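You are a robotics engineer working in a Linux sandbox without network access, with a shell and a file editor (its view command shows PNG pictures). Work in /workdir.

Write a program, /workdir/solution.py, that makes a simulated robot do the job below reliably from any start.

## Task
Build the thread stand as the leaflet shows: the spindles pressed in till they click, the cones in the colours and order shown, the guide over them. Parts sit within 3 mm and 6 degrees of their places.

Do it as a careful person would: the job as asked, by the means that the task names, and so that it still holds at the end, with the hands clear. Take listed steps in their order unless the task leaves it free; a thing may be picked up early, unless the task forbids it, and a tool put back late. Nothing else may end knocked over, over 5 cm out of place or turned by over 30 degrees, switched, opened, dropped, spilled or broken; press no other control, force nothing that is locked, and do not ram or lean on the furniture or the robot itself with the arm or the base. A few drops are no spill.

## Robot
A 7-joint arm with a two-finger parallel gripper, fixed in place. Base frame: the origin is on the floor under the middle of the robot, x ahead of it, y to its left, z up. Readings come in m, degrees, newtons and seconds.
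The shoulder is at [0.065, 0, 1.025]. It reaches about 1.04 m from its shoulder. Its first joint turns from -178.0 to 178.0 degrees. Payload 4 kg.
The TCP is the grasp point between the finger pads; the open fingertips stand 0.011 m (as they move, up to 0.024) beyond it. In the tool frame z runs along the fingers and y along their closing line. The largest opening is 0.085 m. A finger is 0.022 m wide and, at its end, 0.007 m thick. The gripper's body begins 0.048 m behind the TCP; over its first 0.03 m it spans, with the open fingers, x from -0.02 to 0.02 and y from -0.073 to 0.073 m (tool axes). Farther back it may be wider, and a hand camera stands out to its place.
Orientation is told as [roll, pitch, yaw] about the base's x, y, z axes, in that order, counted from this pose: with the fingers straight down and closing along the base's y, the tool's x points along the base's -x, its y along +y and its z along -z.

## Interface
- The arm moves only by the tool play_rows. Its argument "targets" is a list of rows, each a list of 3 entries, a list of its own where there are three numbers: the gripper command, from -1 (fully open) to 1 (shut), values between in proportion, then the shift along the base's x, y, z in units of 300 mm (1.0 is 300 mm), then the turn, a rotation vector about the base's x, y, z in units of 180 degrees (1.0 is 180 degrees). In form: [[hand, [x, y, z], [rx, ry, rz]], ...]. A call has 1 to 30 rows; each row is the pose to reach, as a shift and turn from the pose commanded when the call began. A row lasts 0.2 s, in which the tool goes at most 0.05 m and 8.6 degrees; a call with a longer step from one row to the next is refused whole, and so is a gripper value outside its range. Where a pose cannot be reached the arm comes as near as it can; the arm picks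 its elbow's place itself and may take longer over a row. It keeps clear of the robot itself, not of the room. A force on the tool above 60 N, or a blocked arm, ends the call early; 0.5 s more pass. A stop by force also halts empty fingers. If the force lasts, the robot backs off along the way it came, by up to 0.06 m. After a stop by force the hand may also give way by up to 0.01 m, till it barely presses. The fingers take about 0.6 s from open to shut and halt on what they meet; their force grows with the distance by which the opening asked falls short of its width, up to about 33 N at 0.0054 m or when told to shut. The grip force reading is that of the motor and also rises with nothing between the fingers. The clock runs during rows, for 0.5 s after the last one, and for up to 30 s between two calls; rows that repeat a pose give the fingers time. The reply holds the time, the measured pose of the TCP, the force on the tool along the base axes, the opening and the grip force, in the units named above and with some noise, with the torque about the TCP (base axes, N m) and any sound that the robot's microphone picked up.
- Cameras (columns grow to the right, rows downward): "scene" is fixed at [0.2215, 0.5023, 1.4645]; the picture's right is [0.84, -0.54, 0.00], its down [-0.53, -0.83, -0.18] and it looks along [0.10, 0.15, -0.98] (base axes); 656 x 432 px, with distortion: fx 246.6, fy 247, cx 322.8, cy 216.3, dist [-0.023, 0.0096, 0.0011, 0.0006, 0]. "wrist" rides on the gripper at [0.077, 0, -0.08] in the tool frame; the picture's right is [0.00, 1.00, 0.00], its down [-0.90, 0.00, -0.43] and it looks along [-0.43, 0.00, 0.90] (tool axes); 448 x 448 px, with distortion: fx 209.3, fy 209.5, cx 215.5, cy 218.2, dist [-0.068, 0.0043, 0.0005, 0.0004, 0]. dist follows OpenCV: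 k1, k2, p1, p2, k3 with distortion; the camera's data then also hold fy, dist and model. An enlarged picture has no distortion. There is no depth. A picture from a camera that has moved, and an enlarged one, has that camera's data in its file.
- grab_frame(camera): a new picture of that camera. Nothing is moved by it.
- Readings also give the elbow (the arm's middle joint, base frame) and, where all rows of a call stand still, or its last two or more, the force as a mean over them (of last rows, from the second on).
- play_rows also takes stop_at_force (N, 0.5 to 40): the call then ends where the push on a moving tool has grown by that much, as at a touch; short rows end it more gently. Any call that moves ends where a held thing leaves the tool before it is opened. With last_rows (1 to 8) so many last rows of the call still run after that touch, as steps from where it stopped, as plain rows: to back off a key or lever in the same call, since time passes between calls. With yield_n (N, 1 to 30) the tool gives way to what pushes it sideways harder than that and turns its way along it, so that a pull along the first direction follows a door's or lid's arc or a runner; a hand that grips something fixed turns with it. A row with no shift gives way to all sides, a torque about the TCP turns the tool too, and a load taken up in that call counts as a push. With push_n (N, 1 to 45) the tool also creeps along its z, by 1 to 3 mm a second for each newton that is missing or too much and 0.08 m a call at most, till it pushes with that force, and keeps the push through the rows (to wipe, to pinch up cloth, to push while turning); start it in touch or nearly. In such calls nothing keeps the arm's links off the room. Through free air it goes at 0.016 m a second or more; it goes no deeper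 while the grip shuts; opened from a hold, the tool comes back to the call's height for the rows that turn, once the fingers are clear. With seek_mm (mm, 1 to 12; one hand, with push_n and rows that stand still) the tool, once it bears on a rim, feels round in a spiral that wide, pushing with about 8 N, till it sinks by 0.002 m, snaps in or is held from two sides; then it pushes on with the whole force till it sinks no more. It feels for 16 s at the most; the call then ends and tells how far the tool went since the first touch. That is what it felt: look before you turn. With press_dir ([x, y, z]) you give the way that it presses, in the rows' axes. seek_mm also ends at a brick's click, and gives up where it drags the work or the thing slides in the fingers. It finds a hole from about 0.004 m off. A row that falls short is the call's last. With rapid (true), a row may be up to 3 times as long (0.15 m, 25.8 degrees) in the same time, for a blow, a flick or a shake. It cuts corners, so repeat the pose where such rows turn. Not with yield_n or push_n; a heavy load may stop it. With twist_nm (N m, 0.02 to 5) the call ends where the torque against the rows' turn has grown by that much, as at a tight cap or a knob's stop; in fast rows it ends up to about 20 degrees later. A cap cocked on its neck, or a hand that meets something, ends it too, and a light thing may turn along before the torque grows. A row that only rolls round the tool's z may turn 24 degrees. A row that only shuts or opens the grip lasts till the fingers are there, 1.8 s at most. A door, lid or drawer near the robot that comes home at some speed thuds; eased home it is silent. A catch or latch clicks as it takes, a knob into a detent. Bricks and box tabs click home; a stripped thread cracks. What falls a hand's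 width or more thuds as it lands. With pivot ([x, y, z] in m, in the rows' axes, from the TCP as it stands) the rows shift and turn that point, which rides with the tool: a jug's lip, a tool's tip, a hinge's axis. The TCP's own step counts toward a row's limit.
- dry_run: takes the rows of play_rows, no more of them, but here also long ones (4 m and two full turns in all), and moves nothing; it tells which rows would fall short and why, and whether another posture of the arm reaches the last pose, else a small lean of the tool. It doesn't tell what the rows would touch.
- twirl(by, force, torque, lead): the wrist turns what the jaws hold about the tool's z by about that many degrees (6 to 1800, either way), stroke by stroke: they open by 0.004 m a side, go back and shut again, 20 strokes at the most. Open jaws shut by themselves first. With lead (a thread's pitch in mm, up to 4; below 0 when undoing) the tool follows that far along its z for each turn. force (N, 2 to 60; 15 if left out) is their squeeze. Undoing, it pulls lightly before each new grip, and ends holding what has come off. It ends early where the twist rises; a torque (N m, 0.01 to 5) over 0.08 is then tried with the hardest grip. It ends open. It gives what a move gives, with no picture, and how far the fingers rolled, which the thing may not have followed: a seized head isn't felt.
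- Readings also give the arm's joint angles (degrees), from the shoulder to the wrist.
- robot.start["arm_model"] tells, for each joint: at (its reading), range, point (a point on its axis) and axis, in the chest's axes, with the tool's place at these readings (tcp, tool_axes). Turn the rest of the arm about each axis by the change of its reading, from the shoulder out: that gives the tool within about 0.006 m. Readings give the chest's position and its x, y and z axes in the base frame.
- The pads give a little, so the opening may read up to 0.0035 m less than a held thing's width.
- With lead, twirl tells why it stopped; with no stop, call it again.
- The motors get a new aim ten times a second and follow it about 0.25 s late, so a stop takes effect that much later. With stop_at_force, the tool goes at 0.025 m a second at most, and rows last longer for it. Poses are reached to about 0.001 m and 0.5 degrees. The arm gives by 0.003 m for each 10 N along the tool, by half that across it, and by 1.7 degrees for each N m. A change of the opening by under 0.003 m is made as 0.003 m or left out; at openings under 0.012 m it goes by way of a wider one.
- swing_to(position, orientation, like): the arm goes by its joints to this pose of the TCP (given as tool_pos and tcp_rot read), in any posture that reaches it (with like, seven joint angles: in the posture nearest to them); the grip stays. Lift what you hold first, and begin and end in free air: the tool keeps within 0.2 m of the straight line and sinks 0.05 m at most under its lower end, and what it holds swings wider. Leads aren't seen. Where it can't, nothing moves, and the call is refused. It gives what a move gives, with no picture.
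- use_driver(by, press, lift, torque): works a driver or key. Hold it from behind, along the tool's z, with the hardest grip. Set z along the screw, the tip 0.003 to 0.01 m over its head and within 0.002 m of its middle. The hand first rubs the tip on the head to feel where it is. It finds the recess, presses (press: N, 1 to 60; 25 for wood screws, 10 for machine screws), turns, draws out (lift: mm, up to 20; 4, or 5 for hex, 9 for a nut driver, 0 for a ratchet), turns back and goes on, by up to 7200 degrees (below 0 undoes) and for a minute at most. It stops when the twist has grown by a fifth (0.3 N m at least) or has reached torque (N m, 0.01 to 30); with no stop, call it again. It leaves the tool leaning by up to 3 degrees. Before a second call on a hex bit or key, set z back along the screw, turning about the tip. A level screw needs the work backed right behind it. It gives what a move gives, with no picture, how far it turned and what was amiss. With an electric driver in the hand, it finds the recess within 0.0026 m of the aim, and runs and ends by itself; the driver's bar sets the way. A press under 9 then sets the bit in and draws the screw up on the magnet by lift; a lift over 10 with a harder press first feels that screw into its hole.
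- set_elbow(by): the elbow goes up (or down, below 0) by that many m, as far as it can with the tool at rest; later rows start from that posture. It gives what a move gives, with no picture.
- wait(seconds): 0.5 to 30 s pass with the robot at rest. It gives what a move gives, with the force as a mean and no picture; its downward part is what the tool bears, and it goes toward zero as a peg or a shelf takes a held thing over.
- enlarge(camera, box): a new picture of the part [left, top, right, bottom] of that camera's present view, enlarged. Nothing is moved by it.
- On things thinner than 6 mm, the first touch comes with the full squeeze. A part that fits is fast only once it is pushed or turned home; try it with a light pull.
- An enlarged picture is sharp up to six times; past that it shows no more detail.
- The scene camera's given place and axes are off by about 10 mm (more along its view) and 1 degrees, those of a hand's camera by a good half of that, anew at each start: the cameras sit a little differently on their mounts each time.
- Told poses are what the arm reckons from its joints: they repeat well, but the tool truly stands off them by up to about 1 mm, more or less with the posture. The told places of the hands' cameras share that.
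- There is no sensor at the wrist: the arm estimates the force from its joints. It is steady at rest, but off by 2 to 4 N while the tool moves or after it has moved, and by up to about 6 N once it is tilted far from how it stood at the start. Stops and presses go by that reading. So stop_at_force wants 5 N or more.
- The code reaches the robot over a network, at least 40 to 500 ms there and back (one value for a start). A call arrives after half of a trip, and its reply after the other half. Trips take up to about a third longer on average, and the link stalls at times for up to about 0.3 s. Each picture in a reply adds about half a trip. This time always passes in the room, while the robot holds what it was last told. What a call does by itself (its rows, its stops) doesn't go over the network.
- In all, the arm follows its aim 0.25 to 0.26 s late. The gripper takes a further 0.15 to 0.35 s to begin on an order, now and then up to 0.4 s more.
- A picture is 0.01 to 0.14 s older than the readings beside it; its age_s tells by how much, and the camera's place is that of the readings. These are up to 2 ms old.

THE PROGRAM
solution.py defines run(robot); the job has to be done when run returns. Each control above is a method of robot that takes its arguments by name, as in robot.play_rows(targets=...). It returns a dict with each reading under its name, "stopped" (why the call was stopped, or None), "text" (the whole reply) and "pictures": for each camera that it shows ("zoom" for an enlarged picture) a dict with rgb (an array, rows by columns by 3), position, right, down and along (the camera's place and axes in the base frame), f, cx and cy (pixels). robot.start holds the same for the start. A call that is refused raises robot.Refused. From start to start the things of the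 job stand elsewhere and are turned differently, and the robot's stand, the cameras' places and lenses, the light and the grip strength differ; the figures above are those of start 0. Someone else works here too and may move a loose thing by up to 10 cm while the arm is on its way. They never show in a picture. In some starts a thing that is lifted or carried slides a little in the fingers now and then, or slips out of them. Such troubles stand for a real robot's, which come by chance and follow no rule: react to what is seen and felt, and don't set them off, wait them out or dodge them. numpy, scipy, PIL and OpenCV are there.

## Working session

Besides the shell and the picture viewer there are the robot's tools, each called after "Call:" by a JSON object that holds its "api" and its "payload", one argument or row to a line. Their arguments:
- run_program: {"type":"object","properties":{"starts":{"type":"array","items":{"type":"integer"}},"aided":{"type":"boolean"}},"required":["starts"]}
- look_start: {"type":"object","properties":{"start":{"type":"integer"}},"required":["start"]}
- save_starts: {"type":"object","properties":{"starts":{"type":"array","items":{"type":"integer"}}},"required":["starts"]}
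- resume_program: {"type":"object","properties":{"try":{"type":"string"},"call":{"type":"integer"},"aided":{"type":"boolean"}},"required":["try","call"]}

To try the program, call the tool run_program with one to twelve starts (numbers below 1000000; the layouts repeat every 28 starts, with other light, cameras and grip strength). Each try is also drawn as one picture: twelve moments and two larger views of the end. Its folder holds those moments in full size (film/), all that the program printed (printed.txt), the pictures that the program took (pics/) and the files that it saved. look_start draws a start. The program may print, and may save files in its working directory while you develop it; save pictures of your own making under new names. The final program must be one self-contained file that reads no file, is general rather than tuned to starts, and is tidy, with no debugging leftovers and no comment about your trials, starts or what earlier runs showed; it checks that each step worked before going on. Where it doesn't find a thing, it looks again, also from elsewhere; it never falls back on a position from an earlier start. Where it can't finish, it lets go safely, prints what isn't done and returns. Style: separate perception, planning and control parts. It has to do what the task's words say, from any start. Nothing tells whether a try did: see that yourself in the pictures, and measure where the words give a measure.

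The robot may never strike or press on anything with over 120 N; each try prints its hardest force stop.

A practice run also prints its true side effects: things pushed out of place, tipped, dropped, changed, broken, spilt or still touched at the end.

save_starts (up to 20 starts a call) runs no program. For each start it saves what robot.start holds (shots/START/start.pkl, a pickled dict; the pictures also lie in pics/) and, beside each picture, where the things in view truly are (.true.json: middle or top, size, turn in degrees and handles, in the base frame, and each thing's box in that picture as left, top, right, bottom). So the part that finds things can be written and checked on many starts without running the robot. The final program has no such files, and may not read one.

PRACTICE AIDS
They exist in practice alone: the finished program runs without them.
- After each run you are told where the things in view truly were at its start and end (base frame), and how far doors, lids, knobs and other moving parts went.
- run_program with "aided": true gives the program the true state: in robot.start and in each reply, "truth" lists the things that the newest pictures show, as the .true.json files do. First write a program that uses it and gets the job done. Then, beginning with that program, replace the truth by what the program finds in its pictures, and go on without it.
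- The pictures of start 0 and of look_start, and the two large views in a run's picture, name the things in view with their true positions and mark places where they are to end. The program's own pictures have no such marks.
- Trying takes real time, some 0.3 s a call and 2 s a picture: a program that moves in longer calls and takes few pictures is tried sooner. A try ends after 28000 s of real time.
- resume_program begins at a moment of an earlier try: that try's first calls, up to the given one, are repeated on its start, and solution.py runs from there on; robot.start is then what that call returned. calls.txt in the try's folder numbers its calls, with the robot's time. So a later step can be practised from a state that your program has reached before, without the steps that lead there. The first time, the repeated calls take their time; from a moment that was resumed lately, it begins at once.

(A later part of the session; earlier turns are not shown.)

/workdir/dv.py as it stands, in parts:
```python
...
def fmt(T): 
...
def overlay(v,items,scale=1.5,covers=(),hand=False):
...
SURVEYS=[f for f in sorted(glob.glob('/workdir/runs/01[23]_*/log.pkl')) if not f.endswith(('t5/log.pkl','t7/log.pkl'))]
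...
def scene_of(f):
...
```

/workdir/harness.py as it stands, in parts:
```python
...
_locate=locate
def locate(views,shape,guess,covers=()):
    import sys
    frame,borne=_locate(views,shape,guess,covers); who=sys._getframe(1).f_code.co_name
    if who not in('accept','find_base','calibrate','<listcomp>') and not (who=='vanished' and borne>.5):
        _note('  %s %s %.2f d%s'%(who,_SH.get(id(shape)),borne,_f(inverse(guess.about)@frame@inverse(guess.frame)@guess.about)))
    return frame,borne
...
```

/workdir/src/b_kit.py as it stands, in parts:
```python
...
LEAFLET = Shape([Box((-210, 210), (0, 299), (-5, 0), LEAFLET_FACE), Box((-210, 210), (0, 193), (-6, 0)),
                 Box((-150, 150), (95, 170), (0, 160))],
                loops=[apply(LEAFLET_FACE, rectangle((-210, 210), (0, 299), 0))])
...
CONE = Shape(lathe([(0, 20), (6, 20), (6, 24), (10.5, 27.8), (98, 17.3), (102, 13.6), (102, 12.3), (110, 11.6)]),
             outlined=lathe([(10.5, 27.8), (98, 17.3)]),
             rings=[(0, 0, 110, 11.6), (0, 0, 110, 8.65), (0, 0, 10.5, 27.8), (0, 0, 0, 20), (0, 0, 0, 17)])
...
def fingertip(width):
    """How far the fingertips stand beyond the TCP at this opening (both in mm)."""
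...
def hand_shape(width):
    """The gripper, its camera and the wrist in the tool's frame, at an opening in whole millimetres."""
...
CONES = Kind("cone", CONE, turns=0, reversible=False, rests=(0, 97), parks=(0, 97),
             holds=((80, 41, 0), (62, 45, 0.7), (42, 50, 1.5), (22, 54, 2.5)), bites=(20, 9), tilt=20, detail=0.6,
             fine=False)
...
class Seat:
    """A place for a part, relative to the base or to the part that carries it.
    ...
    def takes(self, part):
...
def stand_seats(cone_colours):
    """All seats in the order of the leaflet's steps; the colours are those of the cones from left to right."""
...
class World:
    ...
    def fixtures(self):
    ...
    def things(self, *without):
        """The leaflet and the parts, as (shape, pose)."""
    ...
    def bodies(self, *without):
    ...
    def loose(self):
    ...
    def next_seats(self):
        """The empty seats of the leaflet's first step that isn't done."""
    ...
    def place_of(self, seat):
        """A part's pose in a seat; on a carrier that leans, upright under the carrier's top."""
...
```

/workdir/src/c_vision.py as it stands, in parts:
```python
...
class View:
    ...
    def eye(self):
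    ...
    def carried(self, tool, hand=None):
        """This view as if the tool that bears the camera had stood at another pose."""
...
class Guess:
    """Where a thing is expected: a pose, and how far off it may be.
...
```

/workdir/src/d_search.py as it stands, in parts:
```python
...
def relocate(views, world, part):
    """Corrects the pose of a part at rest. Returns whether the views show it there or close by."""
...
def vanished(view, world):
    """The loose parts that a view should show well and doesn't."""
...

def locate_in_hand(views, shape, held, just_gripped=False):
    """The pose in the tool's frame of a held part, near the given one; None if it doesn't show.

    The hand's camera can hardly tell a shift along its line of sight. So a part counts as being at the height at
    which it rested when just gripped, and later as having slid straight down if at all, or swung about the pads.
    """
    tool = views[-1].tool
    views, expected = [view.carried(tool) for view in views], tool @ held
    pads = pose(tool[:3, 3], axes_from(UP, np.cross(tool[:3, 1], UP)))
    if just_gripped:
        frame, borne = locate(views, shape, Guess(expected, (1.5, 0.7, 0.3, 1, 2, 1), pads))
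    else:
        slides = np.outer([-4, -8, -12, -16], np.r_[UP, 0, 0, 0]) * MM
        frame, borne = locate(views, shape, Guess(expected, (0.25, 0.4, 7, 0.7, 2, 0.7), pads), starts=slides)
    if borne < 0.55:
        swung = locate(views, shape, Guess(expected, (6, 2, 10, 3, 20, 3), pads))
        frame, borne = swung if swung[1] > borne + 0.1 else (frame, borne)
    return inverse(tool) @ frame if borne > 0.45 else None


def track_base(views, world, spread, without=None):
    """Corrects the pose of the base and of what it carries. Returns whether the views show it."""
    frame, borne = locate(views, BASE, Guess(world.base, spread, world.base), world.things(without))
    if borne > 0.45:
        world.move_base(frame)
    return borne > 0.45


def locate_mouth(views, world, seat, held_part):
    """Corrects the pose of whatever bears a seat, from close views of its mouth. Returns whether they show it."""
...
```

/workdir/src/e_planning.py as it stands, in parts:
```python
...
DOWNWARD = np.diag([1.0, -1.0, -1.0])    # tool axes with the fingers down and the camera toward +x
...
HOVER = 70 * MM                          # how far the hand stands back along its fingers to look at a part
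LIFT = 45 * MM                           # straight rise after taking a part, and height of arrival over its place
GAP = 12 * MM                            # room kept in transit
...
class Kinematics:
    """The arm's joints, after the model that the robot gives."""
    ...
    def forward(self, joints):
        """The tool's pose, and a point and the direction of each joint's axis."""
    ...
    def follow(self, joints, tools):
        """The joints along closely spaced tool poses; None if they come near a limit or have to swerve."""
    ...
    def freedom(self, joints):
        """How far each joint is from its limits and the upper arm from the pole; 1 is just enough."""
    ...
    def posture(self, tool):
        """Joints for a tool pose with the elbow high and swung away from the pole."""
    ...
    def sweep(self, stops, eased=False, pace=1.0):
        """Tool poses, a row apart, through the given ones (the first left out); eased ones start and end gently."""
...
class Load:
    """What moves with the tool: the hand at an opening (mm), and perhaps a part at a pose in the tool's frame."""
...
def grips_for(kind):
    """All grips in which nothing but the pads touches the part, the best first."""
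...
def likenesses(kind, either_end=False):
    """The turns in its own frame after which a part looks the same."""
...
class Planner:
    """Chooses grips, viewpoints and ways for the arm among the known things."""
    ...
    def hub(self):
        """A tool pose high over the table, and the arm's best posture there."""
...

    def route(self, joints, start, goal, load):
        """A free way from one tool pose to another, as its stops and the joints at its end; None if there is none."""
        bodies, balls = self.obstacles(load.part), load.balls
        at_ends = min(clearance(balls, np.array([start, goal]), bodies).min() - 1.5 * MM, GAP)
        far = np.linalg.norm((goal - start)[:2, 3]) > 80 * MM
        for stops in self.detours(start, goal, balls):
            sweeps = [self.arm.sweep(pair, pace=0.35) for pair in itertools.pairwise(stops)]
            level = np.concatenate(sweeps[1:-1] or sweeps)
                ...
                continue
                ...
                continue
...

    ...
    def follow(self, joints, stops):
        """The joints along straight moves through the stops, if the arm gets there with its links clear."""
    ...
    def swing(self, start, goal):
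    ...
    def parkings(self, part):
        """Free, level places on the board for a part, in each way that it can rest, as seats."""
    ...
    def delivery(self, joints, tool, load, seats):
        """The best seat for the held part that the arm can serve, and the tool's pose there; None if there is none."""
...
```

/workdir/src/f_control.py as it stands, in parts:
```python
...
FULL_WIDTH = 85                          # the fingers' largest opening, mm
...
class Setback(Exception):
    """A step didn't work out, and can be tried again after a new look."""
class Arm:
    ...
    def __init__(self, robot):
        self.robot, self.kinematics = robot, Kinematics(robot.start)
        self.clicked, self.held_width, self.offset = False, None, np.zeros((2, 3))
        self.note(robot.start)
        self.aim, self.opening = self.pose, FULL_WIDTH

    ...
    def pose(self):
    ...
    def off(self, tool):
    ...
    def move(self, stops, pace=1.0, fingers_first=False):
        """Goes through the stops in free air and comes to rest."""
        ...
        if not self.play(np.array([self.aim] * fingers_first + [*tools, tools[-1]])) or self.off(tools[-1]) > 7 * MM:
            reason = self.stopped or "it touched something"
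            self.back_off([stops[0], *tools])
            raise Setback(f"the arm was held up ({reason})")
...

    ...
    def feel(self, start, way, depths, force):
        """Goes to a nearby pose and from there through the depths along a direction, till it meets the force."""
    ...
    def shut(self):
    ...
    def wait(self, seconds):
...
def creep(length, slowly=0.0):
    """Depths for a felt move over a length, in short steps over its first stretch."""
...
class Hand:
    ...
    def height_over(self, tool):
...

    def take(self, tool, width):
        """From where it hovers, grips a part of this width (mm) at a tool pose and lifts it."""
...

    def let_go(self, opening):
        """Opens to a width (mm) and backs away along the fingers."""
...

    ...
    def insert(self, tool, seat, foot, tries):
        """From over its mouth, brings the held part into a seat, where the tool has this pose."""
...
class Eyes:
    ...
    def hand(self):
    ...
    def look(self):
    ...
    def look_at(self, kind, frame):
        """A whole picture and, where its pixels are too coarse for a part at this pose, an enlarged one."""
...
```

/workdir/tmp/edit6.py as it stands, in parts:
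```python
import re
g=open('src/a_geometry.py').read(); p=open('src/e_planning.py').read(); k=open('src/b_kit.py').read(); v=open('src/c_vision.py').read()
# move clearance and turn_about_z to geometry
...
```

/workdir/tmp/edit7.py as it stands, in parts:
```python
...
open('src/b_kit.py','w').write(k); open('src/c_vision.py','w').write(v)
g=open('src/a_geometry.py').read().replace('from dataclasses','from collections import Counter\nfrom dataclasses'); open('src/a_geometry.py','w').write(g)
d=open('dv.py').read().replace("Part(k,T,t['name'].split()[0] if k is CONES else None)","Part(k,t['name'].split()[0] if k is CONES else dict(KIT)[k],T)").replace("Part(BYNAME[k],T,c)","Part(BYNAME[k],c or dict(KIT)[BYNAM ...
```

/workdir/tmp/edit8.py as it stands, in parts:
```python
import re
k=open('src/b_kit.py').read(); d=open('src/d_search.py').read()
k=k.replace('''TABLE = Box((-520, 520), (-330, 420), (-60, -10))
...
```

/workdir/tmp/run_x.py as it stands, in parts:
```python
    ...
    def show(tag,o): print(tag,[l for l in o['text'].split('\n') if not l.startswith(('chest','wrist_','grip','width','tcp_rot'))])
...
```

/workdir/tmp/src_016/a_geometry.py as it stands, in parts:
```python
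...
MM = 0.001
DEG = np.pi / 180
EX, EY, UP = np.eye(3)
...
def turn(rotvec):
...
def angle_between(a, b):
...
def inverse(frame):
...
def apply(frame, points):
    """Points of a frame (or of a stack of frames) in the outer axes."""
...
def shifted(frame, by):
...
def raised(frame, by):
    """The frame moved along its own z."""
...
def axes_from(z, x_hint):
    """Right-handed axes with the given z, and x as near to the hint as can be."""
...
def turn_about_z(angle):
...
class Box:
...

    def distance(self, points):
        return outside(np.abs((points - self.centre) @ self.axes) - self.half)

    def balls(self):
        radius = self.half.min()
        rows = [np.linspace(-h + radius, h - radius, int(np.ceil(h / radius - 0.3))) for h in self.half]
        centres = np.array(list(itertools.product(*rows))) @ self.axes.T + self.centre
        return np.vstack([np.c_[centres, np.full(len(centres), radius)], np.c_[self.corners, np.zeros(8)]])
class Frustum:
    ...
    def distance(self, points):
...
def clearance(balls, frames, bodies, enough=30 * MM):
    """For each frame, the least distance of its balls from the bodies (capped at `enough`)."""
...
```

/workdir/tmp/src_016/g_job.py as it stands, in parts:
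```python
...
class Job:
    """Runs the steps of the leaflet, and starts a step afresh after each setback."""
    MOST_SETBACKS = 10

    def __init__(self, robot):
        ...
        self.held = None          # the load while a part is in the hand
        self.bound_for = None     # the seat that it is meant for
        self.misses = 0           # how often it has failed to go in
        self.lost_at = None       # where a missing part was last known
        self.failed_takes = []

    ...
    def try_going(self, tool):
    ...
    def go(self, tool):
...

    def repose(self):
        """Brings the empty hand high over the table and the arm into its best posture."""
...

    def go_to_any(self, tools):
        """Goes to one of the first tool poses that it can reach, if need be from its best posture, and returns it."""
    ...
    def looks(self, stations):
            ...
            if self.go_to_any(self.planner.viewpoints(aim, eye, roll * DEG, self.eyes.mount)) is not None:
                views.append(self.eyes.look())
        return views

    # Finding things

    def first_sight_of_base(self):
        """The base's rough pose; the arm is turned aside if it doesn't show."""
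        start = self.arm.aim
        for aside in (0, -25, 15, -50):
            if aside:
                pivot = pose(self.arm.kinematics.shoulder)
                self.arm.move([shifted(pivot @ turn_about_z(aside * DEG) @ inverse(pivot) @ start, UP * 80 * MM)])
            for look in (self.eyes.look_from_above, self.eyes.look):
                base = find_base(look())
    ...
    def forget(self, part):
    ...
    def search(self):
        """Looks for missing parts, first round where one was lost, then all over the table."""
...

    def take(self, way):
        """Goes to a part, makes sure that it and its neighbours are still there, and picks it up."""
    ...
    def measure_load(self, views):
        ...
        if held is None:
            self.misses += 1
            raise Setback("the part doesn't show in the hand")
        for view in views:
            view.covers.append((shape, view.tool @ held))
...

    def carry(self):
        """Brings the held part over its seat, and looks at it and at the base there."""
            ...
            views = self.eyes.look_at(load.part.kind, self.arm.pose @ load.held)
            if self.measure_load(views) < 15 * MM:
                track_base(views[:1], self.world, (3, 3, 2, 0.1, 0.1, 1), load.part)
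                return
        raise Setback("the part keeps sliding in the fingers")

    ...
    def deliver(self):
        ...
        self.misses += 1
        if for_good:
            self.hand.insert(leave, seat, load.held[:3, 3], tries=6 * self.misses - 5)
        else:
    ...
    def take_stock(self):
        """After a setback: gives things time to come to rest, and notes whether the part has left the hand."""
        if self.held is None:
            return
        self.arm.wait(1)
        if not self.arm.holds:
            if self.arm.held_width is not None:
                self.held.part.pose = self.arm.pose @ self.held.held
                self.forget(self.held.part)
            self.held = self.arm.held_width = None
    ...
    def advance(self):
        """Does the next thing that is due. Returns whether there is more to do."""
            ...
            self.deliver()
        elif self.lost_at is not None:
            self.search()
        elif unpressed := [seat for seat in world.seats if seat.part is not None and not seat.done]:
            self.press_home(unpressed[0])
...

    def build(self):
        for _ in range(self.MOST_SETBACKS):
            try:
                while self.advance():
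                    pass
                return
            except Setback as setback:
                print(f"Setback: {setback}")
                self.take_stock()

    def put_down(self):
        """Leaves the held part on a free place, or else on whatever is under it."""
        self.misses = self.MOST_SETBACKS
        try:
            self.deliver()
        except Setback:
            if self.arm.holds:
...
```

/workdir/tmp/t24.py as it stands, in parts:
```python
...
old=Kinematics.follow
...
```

```bash
cd /workdir && python3 - <<'EOF'
import re
def sub(path, old, new):
    s=open(path).read()
    assert s.count(old)==1, (path, old[:60], s.count(old))
    open(path,'w').write(s.replace(old,new))

# --- in-hand measurement
s=open('src/d_search.py').read()
a=s.index('def locate_in_hand'); b=s.index('def track_base')
s=s[:a]+'''def between_pads(tool):
    """Level axes at the TCP, with y along the fingers' closing line."""
    return pose(tool[:3, 3], axes_from(UP, np.cross(tool[:3, 1], UP)))


def locate_gripped(views, shape, expected, covers):
    """The pose in the tool's frame of a part that has been gripped and still rests at its expected height."""
    tool = views[-1].tool
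    frame, borne = locate(views, shape, Guess(expected, (1.5, 0.7, 0.3, 1, 2, 1), between_pads(tool)), covers)
    return inverse(tool) @ (frame if borne > 0.45 else expected)


def locate_in_hand(views, shape, held):
    """The pose in the tool's frame of a carried part that was held at the given one; None if it doesn't show.

    The hand's camera can hardly tell a shift along its line of sight, so the part counts as having slid straight
    down or swung about the pads, unless the views clearly speak for something else.
    """
    tool = views[-1].tool
    views, expected, pads = [view.carried(tool) for view in views], tool @ held, between_pads(tool)
    slides = np.outer(np.arange(-2.5, -18, -2.5), np.r_[UP, 0, 0, 0]) * MM
    frame, borne = locate(views, shape, Guess(expected, (0.25, 0.4, 7, 0.7, 2, 0.7), pads), starts=slides)
    if borne < 0.6:
        swung = locate(views, shape, Guess(expected, (6, 2, 10, 3, 20, 3), pads))
        frame, borne = swung if swung[1] > borne + 0.1 else (frame, borne)
    return inverse(tool) @ frame if borne > 0.45 else None


'''+s[b:]
open('src/d_search.py','w').write(s)

sub('src/a_geometry.py','''    def distance(self, points):
        return np.min([piece.distance(points) for piece in self.pieces], axis=0)
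''','''    def distance(self, points):
        return np.min([piece.distance(points) for piece in self.pieces], axis=0)

    def travel(self, start, end):
        """The farthest that a point of the shape moves between two poses."""
        return np.linalg.norm(apply(end - start, self.corners), axis=1).max()
''')

sub('src/e_planning.py','''    def route(self, joints, start, goal, load):''','''    def is_aloft(self, tool):
        """Whether the empty hand has room enough round it for a move by the joints."""
        return clearance(Load(85).balls, tool, self.world.bodies(), 2 * HOVER) > HOVER

    def route(self, joints, start, goal, load):''')

sub('src/f_control.py','''        self.clicked, self.held_width, self.offset = False, None, np.zeros((2, 3))
''','''        self.clicked, self.held_up, self.held_width, self.offset = False, False, None, np.zeros((2, 3))
''')
sub('src/f_control.py','''            reason = self.stopped or "it touched something"
''','''            self.held_up, reason = True, self.stopped or "it touched something"
''')
s=open('src/f_control.py').read()
a=s.index('    def take(self, tool, width):'); b=s.index('    def let_go(self')
s=s[:a]+'''    def grip(self, tool, width):
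        """From where it hovers, goes to a tool pose and closes the fingers on a part of this width (mm)."""
        arm, hover, opening = self.arm, raised(tool, -HOVER), self.arm.opening
        arm.feel(hover, tool[:3, 2], creep(HOVER), self.TOUCH)
        if arm.off(tool) > 3 * MM:
            arm.move([hover], pace=0.5)
            raise Setback("the hand met something on its way to the part")
        arm.shut()
        if not max(width - 9, 0.35 * width) < arm.width < width + 5:
            self.let_go(opening)
            raise Setback("the fingers didn't close on the part")
        arm.held_width = width

    def lift(self, opening):
        """Lifts the gripped part; if it is caught, puts it back and opens to a width (mm)."""
        arm, start = self.arm, self.arm.aim
        if not arm.feel(start, UP, creep(LIFT), 2 * self.TOUCH):
            arm.move([start], pace=0.3)
            self.let_go(opening)
            raise Setback("the part is caught on something")

'''+s[b:]
open('src/f_control.py','w').write(s)

s=open('src/g_job.py').read()
s=s.replace('''    MOST_SETBACKS = 10
''','''    MOST_SETBACKS = 14      # in a row, without a further part in its place
    MOST_MISSES = 3         # setbacks with a part in the hand, before it is put down and taken anew
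''')
s=s.replace('''        self.bound_for = None     # the seat that it is meant for
        self.misses = 0           # how often it has failed to go in
''','''        self.gripped = None       # that part's pose in the tool's frame when it was gripped, or after a slide
        self.bound_for = None     # the seat that it is meant for
        self.misses = 0           # the setbacks since it was taken
''')
a=s.index('    def repose(self):'); b=s.index('    def go_to_any')
s=s[:a]+'''    def rise(self, height):
        """Goes straight up as far toward a height as the arm can."""
        arm = self.arm
        for share in (1, 0.6, 0.3):
            higher = shifted(arm.aim, UP * share * max(height - arm.aim[2, 3], 10 * MM))
            if arm.kinematics.follow(arm.joints, arm.kinematics.sweep([arm.aim, higher])) is not None:
                arm.move([higher])
                return

    def repose(self):
        """Brings the empty hand high over the table and the arm into its best posture."""
        arm, (hub, joints) = self.arm, self.planner.hub()
        cramped, arm.held_up = arm.held_up or arm.kinematics.freedom(arm.joints).min() < 1, False
        if not (cramped and self.planner.is_aloft(arm.aim)) and not self.try_going(hub):
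            self.rise(hub[2, 3])
            if not self.planner.is_aloft(arm.aim):
                raise Setback("the arm can't get clear of the work")
        if np.abs(arm.joints - joints).max() > 8 * DEG:
            arm.swing(hub, joints)

'''+s[b:]
s=s.replace('''        start = self.arm.aim
        for aside in (0, -25, 15, -50):
            if aside:
                pivot = pose(self.arm.kinematics.shoulder)
                self.arm.move([shifted(pivot @ turn_about_z(aside * DEG) @ inverse(pivot) @ start, UP * 80 * MM)])
''','''        start = self.arm.joints
        for aside in (0, -25, -50, 15):
            if aside:
                joints = start + np.eye(7)[0] * aside * DEG
                self.arm.swing(shifted(self.arm.kinematics.forward(joints)[0], UP * 100 * MM), joints)
''')
a=s.index('    def take(self, way):'); b=s.index('    def carry(self):')
s=s[:a]+'''    def approach(self, way):
        """Goes to a part, makes sure that it and its neighbours are still there, and returns the tool pose to take it."""
        part, expected = way.part, way.part.pose
        self.go(raised(way.take, -HOVER))
        views = self.eyes.look_at(part.kind, part.pose)
        gone = [] if relocate(views, self.world, part) else [part]
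        gone += [other for other in vanished(views[0], self.world) if other is not part]
        for other in gone:
            self.forget(other)
        tool = part.pose @ inverse(expected) @ way.take
        if gone or np.linalg.norm((tool - way.take)[:3, 3]) > 7 * MM:
            self.failed_takes.pop()
            raise Setback("a part isn't where it was")
        return tool

    def take(self, way):
        """Picks a part up, and sees how it lies in the hand before it leaves its place."""
        arm, part, load = self.arm, way.part, way.load
        arm.opening = opening = min(way.grip.width + way.opening, FULL_WIDTH)
        self.failed_takes.append(way.take)
        tool = self.approach(way)
        self.hand.grip(tool, way.grip.width)
        self.held, self.bound_for, self.misses = load, way.seat, 0
        expected = shifted(arm.pose @ load.held, -UP * self.hand.height_over(tool))
        views = self.eyes.look_at(part.kind, expected)
        load.held = self.gripped = locate_gripped(views, part.kind.shape, expected, self.world.bodies(part))
        self.hand.lift(opening)
        self.failed_takes.pop()

    def choose_seat(self):
        """Where to leave the held part and the tool's pose there: its seat if possible, else a free place."""
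        choices = [[self.bound_for], [seat for seat in self.world.next_seats() if seat.takes(self.held.part)]]
        for seats in choices * (self.misses < self.MOST_MISSES) + [None]:
            found = self.planner.delivery(self.arm.joints, self.arm.aim, self.held,
                                          self.planner.parkings(self.held.part) if seats is None else seats)
            if found:
                return found
        raise Setback("there is no place to leave the part")

    def measure_load(self, views):
        """Sees how the part lies in the hand, and returns how far that is from what was thought."""
        load, shape = self.held, self.held.part.kind.shape
        held = locate_in_hand(views, shape, self.gripped)
        if held is None:
            raise Setback("the part doesn't show in the hand")
        for view in views:
            view.covers.append((shape, view.tool @ held))
        if shape.travel(self.gripped, held) > 3 * MM:
            self.gripped = held
        slide, load.held = shape.travel(load.held, held), held
        return slide

'''+s[b:]
s=s.replace('''        self.measure_load(views)
        if not locate_mouth(views, world, seat, load.part) and not self.misses:
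            self.misses += 1
''','''        views.append(self.eyes.look())
        self.measure_load(views)
        if not locate_mouth(views, world, seat, load.part) and not self.misses:
''')
s=s.replace('''        self.misses += 1
        if for_good:
            self.hand.insert(leave, seat, load.held[:3, 3], tries=6 * self.misses - 5)''','''        if for_good:
            self.hand.insert(leave, seat, load.held[:3, 3], tries=1 + 6 * self.misses)''')
s=s.replace('''        """After a setback: gives things time to come to rest, and notes whether the part has left the hand."""
        if self.held is None:
            return
        self.arm.wait(1)
''','''        """After a setback: gives things time to come to rest, and notes whether the part has left the hand."""
        if self.arm.held_up:
            self.lost_at = self.arm.pose[:3, 3]
        if self.held is None:
            return
        self.misses += 1
        self.arm.wait(1)
''')
s=s.replace('''        elif self.lost_at is not None:
            self.search()
''','''        elif self.arm.held_up:
            self.repose()
        elif self.lost_at is not None:
            self.search()
''')
a=s.index('    def build(self):'); b=s.index('    def put_down(self):')
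s=s[:a]+'''    def build(self):
        """Goes on until the stand is built, or until setbacks follow each other without any progress."""
        setbacks = best = 0
        while setbacks < self.MOST_SETBACKS:
            try:
                if not self.advance():
                    return
            except Setback as setback:
                print(f"Setback: {setback}")
                setbacks += 1
                self.take_stock()
            placed = sum(seat.done for seat in self.world.seats) if self.world else 0
            if placed > best:
                setbacks, best = 0, placed

'''+s[b:]
s=s.replace("self.misses = self.MOST_SETBACKS","self.misses = self.MOST_MISSES")
open('src/g_job.py','w').write(s)

sub('harness.py','''def locate(views,shape,guess,covers=()):''','''def locate(views,shape,guess,covers=(),starts=()):''')
sub('harness.py','''_locate(views,shape,guess,covers)''','''_locate(views,shape,guess,covers,starts)''')
EOF
grep -n "parkings" -A20 src/e_planning.py | sed -n 1,22p
```

```text
355:    def parkings(self, part):
356-        """Free, level places on the board for a part, in each way that it can rest, as seats."""
357-        xs, ys = np.meshgrid(*(np.arange(low + 30 * MM, high, 25 * MM) for low, high in BOARD.corners[[0, -1], :2].T))
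358-        spots = apply(self.world.base, np.c_[xs.ravel(), ys.ravel(), 0 * xs.ravel()])
359-        bodies = self.world.things(part) + [(FITTINGS, self.world.base), (BASE, self.world.base)]
360-        shape, places = part.kind.shape, []
361-        for tilt in part.kind.parks:
362-            for yaw in np.arange(8 if tilt % 180 or part.kind.turns else 1) * 45 * DEG:
363-                frames = pose(spots) @ turn_about_z(yaw) @ rest_pattern(part.kind, tilt)[0]
364-                corners = apply(inverse(self.world.base) @ frames, shape.corners) - BOARD.centre
365-                inland = (BOARD.half - np.abs(corners))[..., :2].min((1, 2))
366-                room = np.minimum(clearance(shape.balls, frames, bodies, 80 * MM), 2 * inland + 10 * MM)
367-                for _ in range(2 if tilt % 180 else 5):
368-                    if room.max() > 12 * MM:
369-                        places.append(frames[room.argmax()])
370-                        room[np.linalg.norm(spots - spots[room.argmax()], axis=1) < 90 * MM] = 0
371-        return [Seat(part.kind, part.colour, inverse(self.world.base) @ place, entry=GAP) for place in places]
372-
373-    def preparations(self, part, seats):
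374-        """Ways to park a part, or a neighbour in its way, after which it is easier to seat; demerits count both."""
375-        wanted = [other for other in self.world.loose() if self.world.wants(other)]
--
```

```bash
cd /workdir && python3 - <<'EOF'
def sub(path, old, new):
    s=open(path).read()
    assert s.count(old)==1, (path, old[:60], s.count(old))
    open(path,'w').write(s.replace(old,new))
s=open('src/g_job.py').read()
a=s.index('    def build(self):'); b=s.index('    def put_down(self):')
s=s[:a]+'''    def build(self):
        """Goes on until the stand is built, or until it no longer makes any progress."""
        idle = best = 0
        while idle < self.MOST_IDLE:
            try:
                if not self.advance():
                    return
            except Setback as setback:
                print(f"Setback: {setback}")
                self.take_stock()
            placed = sum(seat.done for seat in self.world.seats) if self.world else 0
            idle, best = (0, placed) if placed > best else (idle + 1, best)

'''+s[b:]
s=s.replace("    MOST_SETBACKS = 14      # in a row, without a further part in its place\n","    MOST_IDLE = 24          # steps in a row that bring no further part into its place\n")
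a=s.index('    def choose_seat(self):'); b=s.index('    def measure_load(self')
s=s[:a]+'''    def places_for(self, part):
        """Sets of seats for the held part, the most wanted first; the last is where it came from."""
        if self.misses < self.MOST_MISSES:
            yield [self.bound_for]
            yield [seat for seat in self.world.next_seats() if seat.takes(part)]
        yield self.planner.parkings(part)
        yield [self.planner.parking(part, part.pose)]

    def choose_seat(self):
        """Where to leave the held part, and the tool's pose there."""
        for seats in self.places_for(self.held.part):
            found = self.planner.delivery(self.arm.joints, self.arm.aim, self.held, seats)
            if found:
                return found
        raise Setback("there is no place to leave the part")

'''+s[b:]
s=s.replace('''        self.hand.lift(opening)
''','''        part.pose = views[-1].tool @ load.held
        self.hand.lift(opening)
''')
open('src/g_job.py','w').write(s)
sub('src/e_planning.py','''        return [Seat(part.kind, part.colour, inverse(self.world.base) @ place, entry=GAP) for place in places]
''','''        return [self.parking(part, place) for place in places]
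''')
sub('src/e_planning.py','''    def parkings(self, part):
''','''    def parking(self, part, place):
        return Seat(part.kind, part.colour, inverse(self.world.base) @ place, entry=GAP)

    def parkings(self, part):
''')
EOF
(timeout 570 ./py tmp/t24.py 0 6 9 27 14 18 1 > tmp/o1.txt 2>&1 &) ; timeout 570 ./py tmp/t24.py 22 2 3 4 8 10 11 12 13 15 16 17 > tmp/o2.txt 2>&1; sleep 5; cut -c1-420 tmp/o1.txt tmp/o2.txt
```

```text
012_start0 blac c0.5 34/34 4s | blac c1.0 34/34HUB 3s | blac c1.2 44/34 2s | blac c1.5 34/34 1s | whic c0.0 20/20 2s | bluc c0.1 20/20 1s | yelc c0.1 20/20 1s | FAIL cone red 0 [-262.5   103.28   17.6     9.62  132.17  113.65] 5s | whim c4.6 26/64 o25 4s | teag c2.4 20/20 1s {7: 7}
012_start6 blac c0.5 34/34 4s | blac c0.6 34/34 3s | blac c1.3 39/28 2s | blac c1.6 40/40HUB 1s | yelc c0.1 20/20 2s | whic c0.0 20/20 1s | bluc c0.1 20/20 1s | redc(PARK) c15.8 45/43 o25 n19 40s | redc c2.6 39/58 n1 2s | whim c4.3 26/64 o25 4s | teag(PARK) c3.8 0/1 n1 5s | teag c2.4 41/20 0s {7: 58, 3: 95, 5: 3, 'step0': 4, 'step6': 2}
013_start9 blac c0.5 34/34 4s | blac c0.8 24/34 3s | blac c1.4 40/40 2s | blac c1.6 28/28 1s | whic c0.0 20/20 3s | bluc c0.1 20/20 2s | yelc c0.2 20/20 1s | redc(PARK) c10.4 42/41 o25 n2 37s | redc c3.8 29/68 n2 2s | whim c4.4 26/64 o25 3s | teag c2.7 20/20 1s {3: 11, 7: 40, 5: 9, 'step6': 26, 'step4': 16}
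012_start22 blac c0.6 36/34 3s | blac c0.8 34/34 3s | blac c1.0 36/34 2s | blac c1.7 34/34 1s | bluc c0.1 20/20 3s | redc c0.1 20/20 1s | yelc c0.5 26/26 1s | whic c0.7 32/32 1s | whim c4.9 26/64 o25 6s | teag c2.0 20/20 1s {}
013_start2 blac c0.5 34/34 4s | blac c1.0 34/34 3s | blac c1.1 28/28 2s | blac c1.4 28/28 1s | yelc c0.0 20/20 2s | bluc c0.1 20/20 1s | whic c0.2 20/20 1s | redc c0.7 26/26 1s | whim c4.7 26/64 o25 6s | teag c2.9 32/32HUB 1s {7: 58, 'step4': 2, 'step6': 8}
013_start3 blac c0.5 34/34 4s | blac c1.0 34/34HUB 4s | blac c1.1 28/28 2s | blac c1.5 28/28 1s | whic c0.0 20/20 3s | bluc c0.0 20/20 2s | yelc c0.1 20/20 1s | redc c0.7 28/32 0s | whim c4.5 26/64 o25 3s | teag c2.7 26/26HUB 1s {7: 101}
013_start4 blac c0.5 34/34 4s | blac c0.6 22/34 3s | blac c1.4 46/40 n3 3s | blac c1.7 34/34HUB 2s | redc c0.0 20/20 4s | yelc c0.1 20/20HUB 4s | whic c0.1 20/20 2s | bluc c0.2 20/20 1s | whim c4.8 26/64 o25 5s | teag c2.8 14/14 1s {'step0': 15, 'step6': 15, 7: 71, 6: 15, 4: 45}
013_start8 blac c0.7 25/34 3s | blac c1.0 34/34 n1 4s | blac c1.1 34/34 n1 3s | blac c1.4 47/34 1s | whic c0.0 20/20 2s | bluc c0.0 20/20 2s | yelc c0.1 20/20 1s | redc c0.4 26/26 1s | whim c5.0 26/64 o25 3s | teag c2.4 20/20 1s {7: 157}
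013_start10 blac c0.5 34/34 4s | blac c0.6 34/34 3s | blac c1.5 34/28 n3 3s | blac c1.9 40/40HUB 1s | whic c0.1 20/20 4s | bluc c0.1 20/20 3s | yelc c0.2 20/20 2s | redc c0.7 28/32 1s | whim c4.4 26/64 o25 7s | teag c2.8 14/14 1s {'step0': 6, 'step6': 7, 7: 9}
013_start11 blac c0.5 34/34 4s | blac c0.9 34/34 3s | blac c1.3 34/28 2s | blac c1.6 34/34 1s | whic c0.0 20/20 3s | bluc c0.1 20/20 3s | redc c0.1 20/20 2s | yelc c0.1 20/20 1s | whim c3.9 26/64 o25 3s | teag c2.7 20/20 1s {}
```

```bash
cd /workdir && sleep 60; cut -c1-520 tmp/o1.txt | tail -n +4; cat > tmp/w2.py <<'EOF'
import sys; sys.path.append('tmp')
from t22 import *
f=[f for f in SURVEYS if f.endswith('start%s/log.pkl'%sys.argv[1])][0]
st,w,first,raws,zooms=scene_of(f)
print('leaflet',fmt(inverse(w.base)@w.leaflet))
for p in w.parts: print(p.colour,p.kind.name,fmt(inverse(w.base)@p.pose), (apply(inverse(w.base),p.middle)/MM).round(0))
ims=[overlay(v,[(p.kind.shape,p.pose) for p in w.parts]+[(LEAFLET,w.leaflet)],1.3) for v in raws[:4]]
cv2.imwrite('tmp/a.png',np.vstack([np.hstack(ims[:2]),np.hstack(ims[2:4])]))
EOF
./py tmp/w2.py 0
```

```text
013_start27 blac c0.5 34/34 5s | blac c1.0 28/28 4s | blac c1.5 34/34 n2HUB 3s | blac c1.7 34/34 1s | whic c0.0 20/20 3s | bluc c0.1 20/20 2s | yelc c0.2 20/20 1s | redc(PARK) c12.7 26/25 o25 43s | redc c3.1 39/58 n1 2s | team(PARK) c4.6 1/1 44s | whim c4.3 26/64 o25 3s | teag c3.6 35/14 n1 1s {7: 35, 'step0': 10, 'step4': 2, 5: 10}
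leaflet [ 7.27 86.78 -4.51  0.13 -0.    0.72]
black cone holder [ 171.02 -159.6    -0.32    0.01   -0.01  174.06] [ 171. -160.   20.]
white cone [-307.72 -103.34   -0.03    0.01   -0.01  118.06] [-308. -103.   55.]
black cone holder [ 357.17 -195.95   -3.77    9.85    9.91   90.02] [ 362. -196.   16.]
red cone [-262.5   103.28   17.6     9.62  132.17  113.65] [-255.  157.    9.]
black cone holder [212.29 -68.37   0.26   0.01   0.     0.06] [212. -68.  20.]
yellow cone [-296.75 -208.84   -0.08   -0.      0.01 -168.94] [-297. -209.   55.]
black cone holder [300.29 -68.41   0.76   0.01   0.     0.06] [300. -68.  21.]
blue cone [-217.43  -26.46    0.15    0.01    0.     26.06] [-217.  -26.   55.]
white mast [119.84 -91.99  14.37  69.38 -69.4  -69.25] [ -0. -92.  14.]
teal guide [  -0.22 -142.29    6.24    0.01    0.     -0.05] [  -0. -168.   20.]
steel spindle [185.21  26.4    0.56   0.01   0.     0.06] [185.  26.  56.]
steel spindle [228.21  26.45  -0.14   0.01   0.     0.06] [228.  26.  55.]
steel spindle [271.3   26.72   0.34   0.01   0.     0.06] [271.  27.  55.]
steel spindle [314.41  26.93   0.14   0.01   0.     0.06] [314.  27.  55.]
green cone [-295.72  -17.92   -0.51    0.01    0.      0.06] [-296.  -18.   54.]
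```

View /workdir/tmp/a.png

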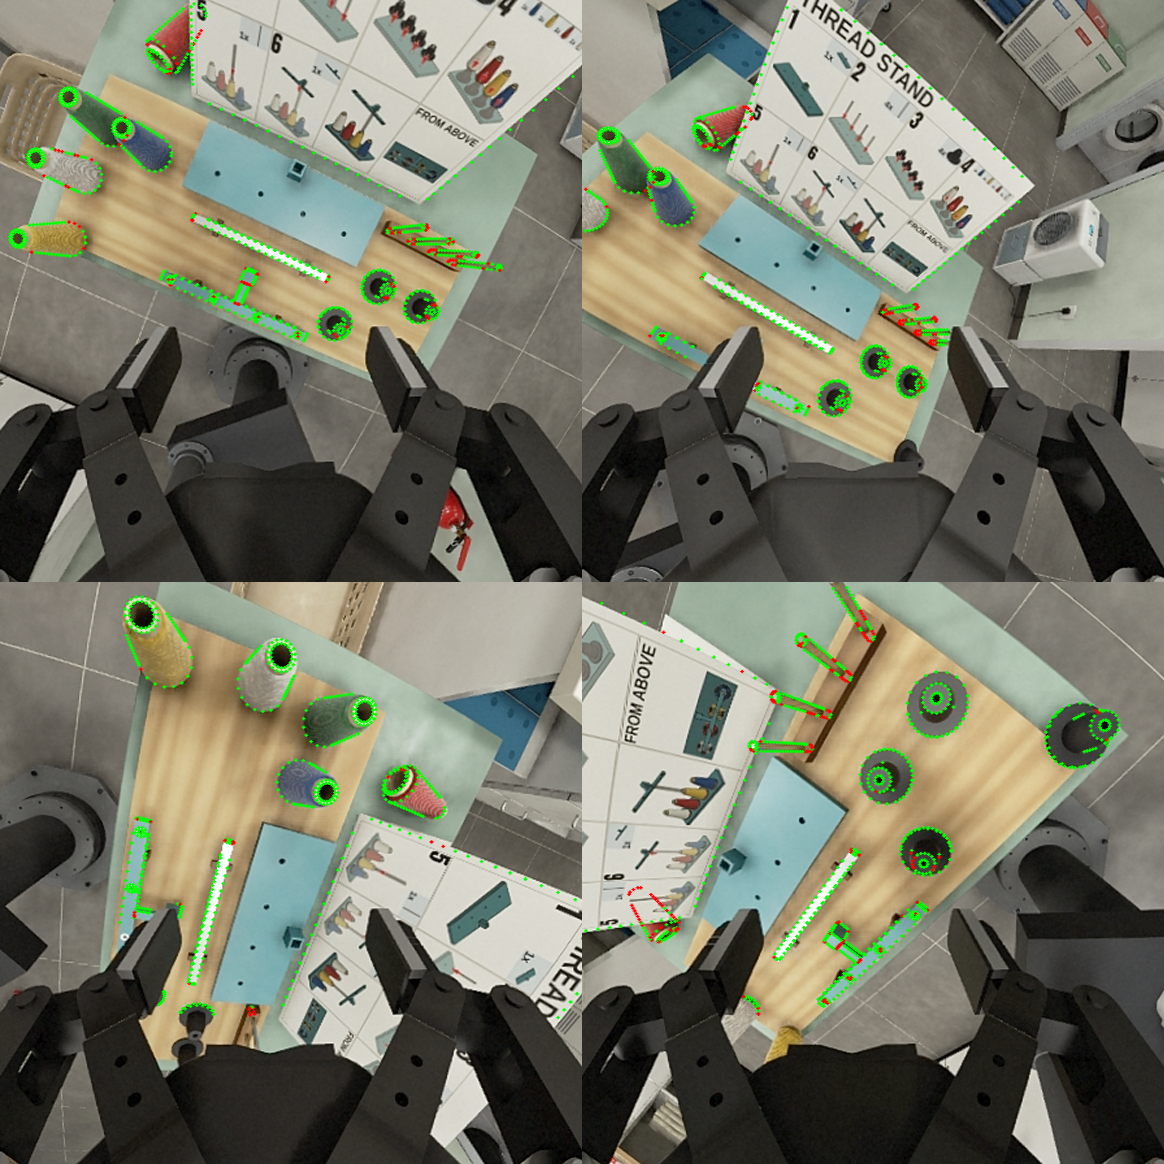

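```bash
cd /workdir && cat > tmp/w3.py <<'EOF'
import sys; sys.path.append('tmp')
from t22 import *
f=[f for f in SURVEYS if f.endswith('start%s/log.pkl'%sys.argv[1])][0]
st,w,first,raws,zooms=scene_of(f)
K=Kinematics(st); P=Planner(K,w); w.seats=stand_seats(['white','red','yellow','blue'])
for s in w.seats[:12]:
    if s.colour=='red': continue
    p=[p for p in w.loose() if s.takes(p)][0]; p.pose=w.place_of(s); s.part=p
red=[p for p in w.parts if p.colour=='red'][0]
rows=[]
for g in grips_for(CONES):
    tools=red.pose@likenesses(CONES)@g.tool
    for op,off in((7,0),(25,9),(25,-9)):
        T=tools@pose(EY*off*MM)
        backed=np.stack([raised(T,-b) for b in np.linspace(0,HOVER,4)],1); lifted=np.stack([shifted(T,UP*LIFT*s) for s in(0,.15,.5,1)],1)
        strain=np.max([K.strain(p) for p in(T,backed[:,-1],lifted[:,-1])],0)
        c=lambda B:np.minimum(clearance(Load(g.width+op).balls,backed,B).min(1),clearance(Load(g.width).balls,lifted,B).min(1))/MM
        fx=c(w.fixtures()); lf=c([(LEAFLET,w.leaflet)]); ot=c(w.things(red)[1:])
        for k in range(len(T)):
            if np.isfinite(strain[k]): rows.append((min(fx[k]-1,lf[k]-3,ot[k]-3),fx[k],lf[k],ot[k],strain[k],g.width,angle_between(-UP,g.tool[:3,2])/DEG*np.sign((g.tool[:3,2]@np.cross(g.tool[:3,1],UP))),op,off,angle_between(-UP,T[k][:3,2])/DEG,*(w.base[:3,:3].T@T[k][:3,2]),g.cost))
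rows.sort(reverse=True)
for r in rows[:25]: print(np.round(r,1))
EOF
./py tmp/w3.py 0; cut -c1-520 tmp/o1.txt | tail -n +5
```

```text
[  -0.3    3.5    2.7    4.1    0.3   54.  -138.    25.    -9.    46.8   -0.2    0.7   -0.7   10.2]
[  -1.3   -0.2    1.7    9.6    0.4   54.  -138.     7.     0.    46.8   -0.2    0.7   -0.7   10.2]
[  -4.6   -3.6   -0.3    3.3    0.6   54.  -138.    25.    -9.    54.6   -0.4    0.7   -0.6   10.2]
[  -4.9    7.8    5.3   -1.9    0.3   54.  -138.     7.     0.    41.4   -0.1    0.7   -0.8   10.2]
[  -6.7   -5.4   -3.7   13.8    0.4   54.  -138.    25.     9.    46.8   -0.2    0.7   -0.7   10.2]
[  -7.     7.7   -4.     4.4    0.6   50.  -138.    25.    -9.    41.4   -0.1    0.7   -0.8    9.2]
[  -7.7   -6.7   -3.1   -4.2    0.5   54.  -138.     7.     0.    54.6   -0.4    0.7   -0.6   10.2]
[  -7.8   -6.8    3.3   -1.6    0.2   54.  -148.     7.     0.    60.2   -0.3    0.8   -0.5   10.6]
[  -7.9   10.1    7.8   -4.9    0.4   54.  -138.    25.    -9.    41.4   -0.1    0.7   -0.8   10.2]
[  -7.9   -6.1   -4.9   -1.3    0.1   54.  -148.    25.     9.    54.5   -0.2    0.8   -0.6   10.6]
[  -7.9    5.4   -4.9    6.9    0.4   50.  -138.     7.     0.    41.4   -0.1    0.7   -0.8    9.2]
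[  -8.    -2.4   -5.    -0.1    0.1   50.  -148.     7.     0.    54.5   -0.2    0.8   -0.6    9.6]
[  -8.3    7.7   -5.3   24.3    1.3   50.  -128.    25.    -9.    32.3   -0.1    0.5   -0.8    8.8]
[  -8.4   -6.1   -5.4    3.4    0.2   50.  -148.    25.    -9.    60.2   -0.3    0.8   -0.5    9.6]
[  -8.7   16.4   -3.    -5.7    1.2   54.  -138.    25.     9.    39.4    0.1    0.6   -0.8   10.2]
[  -8.7    1.1   -5.7   12.3    0.4   50.  -138.    25.    -9.    46.8   -0.2    0.7   -0.7    9.2]
[  -8.9   -5.8    6.4   -5.9    0.2   54.  -148.    25.    -9.    60.2   -0.3    0.8   -0.5   10.6]
[  -9.    -6.3   -6.    11.7    0.4   50.  -138.    25.    -9.    46.8   -0.2    0.7   -0.7    6.2]
[ -9.   -1.7  -6.    4.2   1.1  54.  118.   25.    9.   34.3  -0.4   0.4  -0.8   9. ]
[  -9.1    4.7   -6.1   30.     0.3   54.  -118.    25.    -9.    34.3   -0.4    0.4   -0.8    9.4]
[ -9.1   4.7  -6.1   3.6   1.   54.  118.   25.    9.   34.3  -0.4   0.4  -0.8  12. ]
[  -9.1    0.4   -4.1   -6.1    0.1   50.  -148.    25.    -9.    54.5   -0.2    0.8   -0.6    9.6]
[  -9.2   -2.7   -6.2    6.7    0.5   50.  -138.     7.     0.    41.4   -0.1    0.7   -0.8    6.2]
[  -9.3   -2.8   -6.3   14.6    1.    45.  -138.    25.    -9.    41.4   -0.1    0.7   -0.8    5.4]
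[  -9.4   -1.8   -6.4    1.4    0.1   45.  -148.    25.    -9.    54.5   -0.2    0.8   -0.6    8.8]
013_start14 blac c0.8 34/34 4s | blac c1.1 34/34 n2HUB 6s | blac c1.3 46/34 2s | blac c1.7 34/34 1s | whic c0.0 20/20 3s | bluc c0.1 20/20 2s | yelc c0.1 20/20 1s | redc c0.4 20/20 1s | whim c4.1 26/64 o25 5s | teag c2.5 6/14 0s {7: 162}
```

```bash
cd /workdir && cat > tmp/w4.py <<'EOF'
import sys; sys.path.append('tmp')
from t22 import *
f=[f for f in SURVEYS if f.endswith('start%s/log.pkl'%sys.argv[1])][0]
st,w,first,raws,zooms=scene_of(f)
K=Kinematics(st); P=Planner(K,w); w.seats=stand_seats(['white','red','yellow','blue'])
for s in w.seats[:12]:
    if s.colour=='red': continue
    p=[p for p in w.loose() if s.takes(p)][0]; p.pose=w.place_of(s); s.part=p
red=[p for p in w.parts if p.colour=='red'][0]
print(apply(inverse(w.base),red.middle)/MM, w.base[:3,:3].T@red.pose[:3,2])
rows=[]
spin=turn_about_z(np.arange(48)*7.5*DEG)
for (h,wd,_),tilt,ov in itertools.product(CONES.holds+((100,33,3),),np.r_[40:150:10],(12,5)):
  for sg in(1,-1):
    gt=turn_about_z(90*DEG)@raised(pose(UP*h*MM,turn(-EY*sg*tilt*DEG)@DOWNWARD),(ov-fingertip(wd))*MM)
    if clearance(hand_shape(wd+4).balls,gt,[(CONE,np.eye(4))])<.4*MM: continue
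    tools=red.pose@spin@gt; tools=tools[tools[:,2,2]<-.4]
    for op,off in((7,0),(25,9),(25,-9)):
        T=tools@pose(EY*off*MM)
        backed=np.stack([raised(T,-b) for b in np.linspace(0,HOVER,4)],1); lifted=np.stack([shifted(T,UP*LIFT*s) for s in(0,.15,.5,1)],1)
        strain=np.max([K.strain(p) for p in(T,backed[:,-1],lifted[:,-1])],0)
        c=lambda B:np.minimum(clearance(Load(wd+op).balls,backed,B).min(1),clearance(Load(wd).balls,lifted,B).min(1))/MM
        fx=c(w.fixtures()); lf=c([(LEAFLET,w.leaflet)]); ot=c(w.things(red)[1:])
        for k in range(len(T)):
            if np.isfinite(strain[k]): rows.append((min(fx[k]+1,lf[k],ot[k]),fx[k],lf[k],ot[k],strain[k],h,sg*tilt,ov,op,off,angle_between(-UP,T[k][:3,2])/DEG,*(w.base[:3,:3].T@T[k][:3,2]),T[k][2,1]))
rows.sort(reverse=True)
for r in rows[:14]: print(np.round(r,1))
print()
for r in [r for r in rows if r[7]==12][:6]: print(np.round(r,1))
EOF
./py tmp/w4.py 0 > tmp/o1.txt & ./py tmp/w4.py 6 > tmp/o2.txt; wait; cat tmp/o1.txt tmp/o2.txt
```

```text
[-254.62  157.08    9.36] [ 0.14  0.98 -0.15]
[ -2.6   7.4  -0.4  -2.6   1.1  42.  140.    5.   25.   -9.   41.8   0.    0.7  -0.7  -0.1]
[ -2.7   6.7  -2.7  28.2   0.8  22.  120.    5.   25.   -9.   30.   -0.3   0.4  -0.9  -0.4]
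[  -2.7    6.7   -2.7   -2.7    1.5   22.  -120.     5.    25.     9.    30.    -0.3    0.4   -0.9    0.4]
[ -3.3   4.7  -3.3  -0.9   0.5  42.  140.    5.   25.   -9.   43.2  -0.1   0.7  -0.7  -0.3]
[ -3.8   6.2  -3.8  -1.8   0.9  42.  140.    5.    7.    0.   41.8   0.    0.7  -0.7  -0.1]
[ -4.3   7.1  -4.3  26.2   1.4  22.  120.    5.    7.    0.   25.6  -0.2   0.4  -0.9  -0.3]
[  -4.3    7.1   -4.3   -2.1    2.2   22.  -120.     5.     7.     0.    25.6   -0.2    0.4   -0.9    0.3]
[ -4.9   1.9  -4.9   3.7   0.2  42.  140.    5.   25.   -9.   45.4  -0.1   0.7  -0.7  -0.4]
[ -5.4   3.8  -5.4  28.1   0.3  22.  120.    5.   25.   -9.   35.3  -0.4   0.4  -0.8  -0.5]
[  -5.4    3.8   -5.4    0.9    0.9   22.  -120.     5.    25.     9.    35.3   -0.4    0.4   -0.8    0.5]
[ -5.5  -6.5  -5.2   8.7   0.3  42.  140.   12.   25.   -9.   48.3  -0.2   0.7  -0.7  -0.5]
[ -5.8   2.1  -5.8  -2.4   1.2  42.  140.   12.   25.   -9.   41.8   0.    0.7  -0.7  -0.1]
[ -5.9  -2.7  -5.9   2.6   0.5  42.  140.   12.    7.    0.   43.2  -0.1   0.7  -0.7  -0.3]
[ -5.9  -6.4  -5.9   7.4   0.2  42.  140.   12.    7.    0.   45.4  -0.1   0.7  -0.7  -0.4]

[ -5.5  -6.5  -5.2   8.7   0.3  42.  140.   12.   25.   -9.   48.3  -0.2   0.7  -0.7  -0.5]
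[ -5.8   2.1  -5.8  -2.4   1.2  42.  140.   12.   25.   -9.   41.8   0.    0.7  -0.7  -0.1]
[ -5.9  -2.7  -5.9   2.6   0.5  42.  140.   12.    7.    0.   43.2  -0.1   0.7  -0.7  -0.3]
[ -5.9  -6.4  -5.9   7.4   0.2  42.  140.   12.    7.    0.   45.4  -0.1   0.7  -0.7  -0.4]
[ -6.   -0.1  -6.   20.6   1.2  42.  130.   12.   25.   -9.   34.1  -0.1   0.5  -0.8  -0.3]
[ -6.9   1.   -6.9  -1.9   1.   42.  140.   12.    7.    0.   41.8   0.    0.7  -0.7  -0.1]
c4.8 26/64 o25 5s | teag c2.7 20/20 1s {7: 11, 'step0': 7, 'step6': 29, 'step4': 16}
[-291.01  151.07   11.8 ] [-0.02  1.   -0.09]
[  6.9   6.8   8.4   6.9   1.   42.  130.    5.   25.   -9.   37.6  -0.2   0.6  -0.8  -0.3]
[  6.2   5.7   6.2  18.1   1.6  62.  130.    5.   25.   -9.   37.6  -0.2   0.6  -0.8  -0.3]
[  5.8   8.4  13.7   5.8   1.5  42.  130.    5.    7.    0.   35.7  -0.1   0.6  -0.8  -0.1]
[  5.5   4.5   7.1   9.1   0.8  42.  130.    5.    7.    0.   37.6  -0.2   0.6  -0.8  -0.3]
[  4.3   3.8   4.3   4.7   1.   80.  140.    5.   25.   -9.   46.8  -0.2   0.7  -0.7  -0.3]
[  3.7   4.8   5.8   3.7   1.4  80.  140.    5.    7.    0.   45.5  -0.1   0.7  -0.7  -0.1]
[  3.3   3.    3.3  17.2   0.9  22.  120.    5.    7.    0.   32.8  -0.3   0.4  -0.8  -0.4]
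[  2.5   4.4   2.5  10.1   0.5  42.  130.    5.   25.   -9.   40.5  -0.3   0.6  -0.8  -0.4]
[  2.3   1.3   6.4   6.5   1.1  42.  130.   12.   25.   -9.   37.6  -0.2   0.6  -0.8  -0.3]
[  1.4   6.5   1.4  15.3   1.   22.  120.    5.   25.   -9.   32.8  -0.3   0.4  -0.8  -0.4]
[  1.    3.3   1.   17.7   0.5  22.  120.    5.   25.   -9.   37.8  -0.4   0.4  -0.8  -0.5]
[  0.8   0.7   0.8  12.6   0.5  42.  130.    5.    7.    0.   40.5  -0.3   0.6  -0.8  -0.4]
[ -0.   -1.   -0.    9.6   0.6  42.  130.   12.   25.   -9.   40.5  -0.3   0.6  -0.8  -0.4]
[ -0.   -1.    6.    9.    1.   42.  130.   12.    7.    0.   37.6  -0.2   0.6  -0.8  -0.3]

[  2.3   1.3   6.4   6.5   1.1  42.  130.   12.   25.   -9.   37.6  -0.2   0.6  -0.8  -0.3]
[ -0.   -1.   -0.    9.6   0.6  42.  130.   12.   25.   -9.   40.5  -0.3   0.6  -0.8  -0.4]
[ -0.   -1.    6.    9.    1.   42.  130.   12.    7.    0.   37.6  -0.2   0.6  -0.8  -0.3]
[ -1.3  -2.3  -1.3  21.1   1.1  62.  130.   12.   25.   -9.   40.5  -0.3   0.6  -0.8  -0.4]
[ -1.5  -2.1  -1.5  19.9   1.5  62.  130.   12.    7.    0.   37.6  -0.2   0.6  -0.8  -0.3]
[ -1.9   1.5  -1.9   7.8   1.4  42.  130.   12.   25.    9.   35.7  -0.1   0.6  -0.8  -0.1]
```

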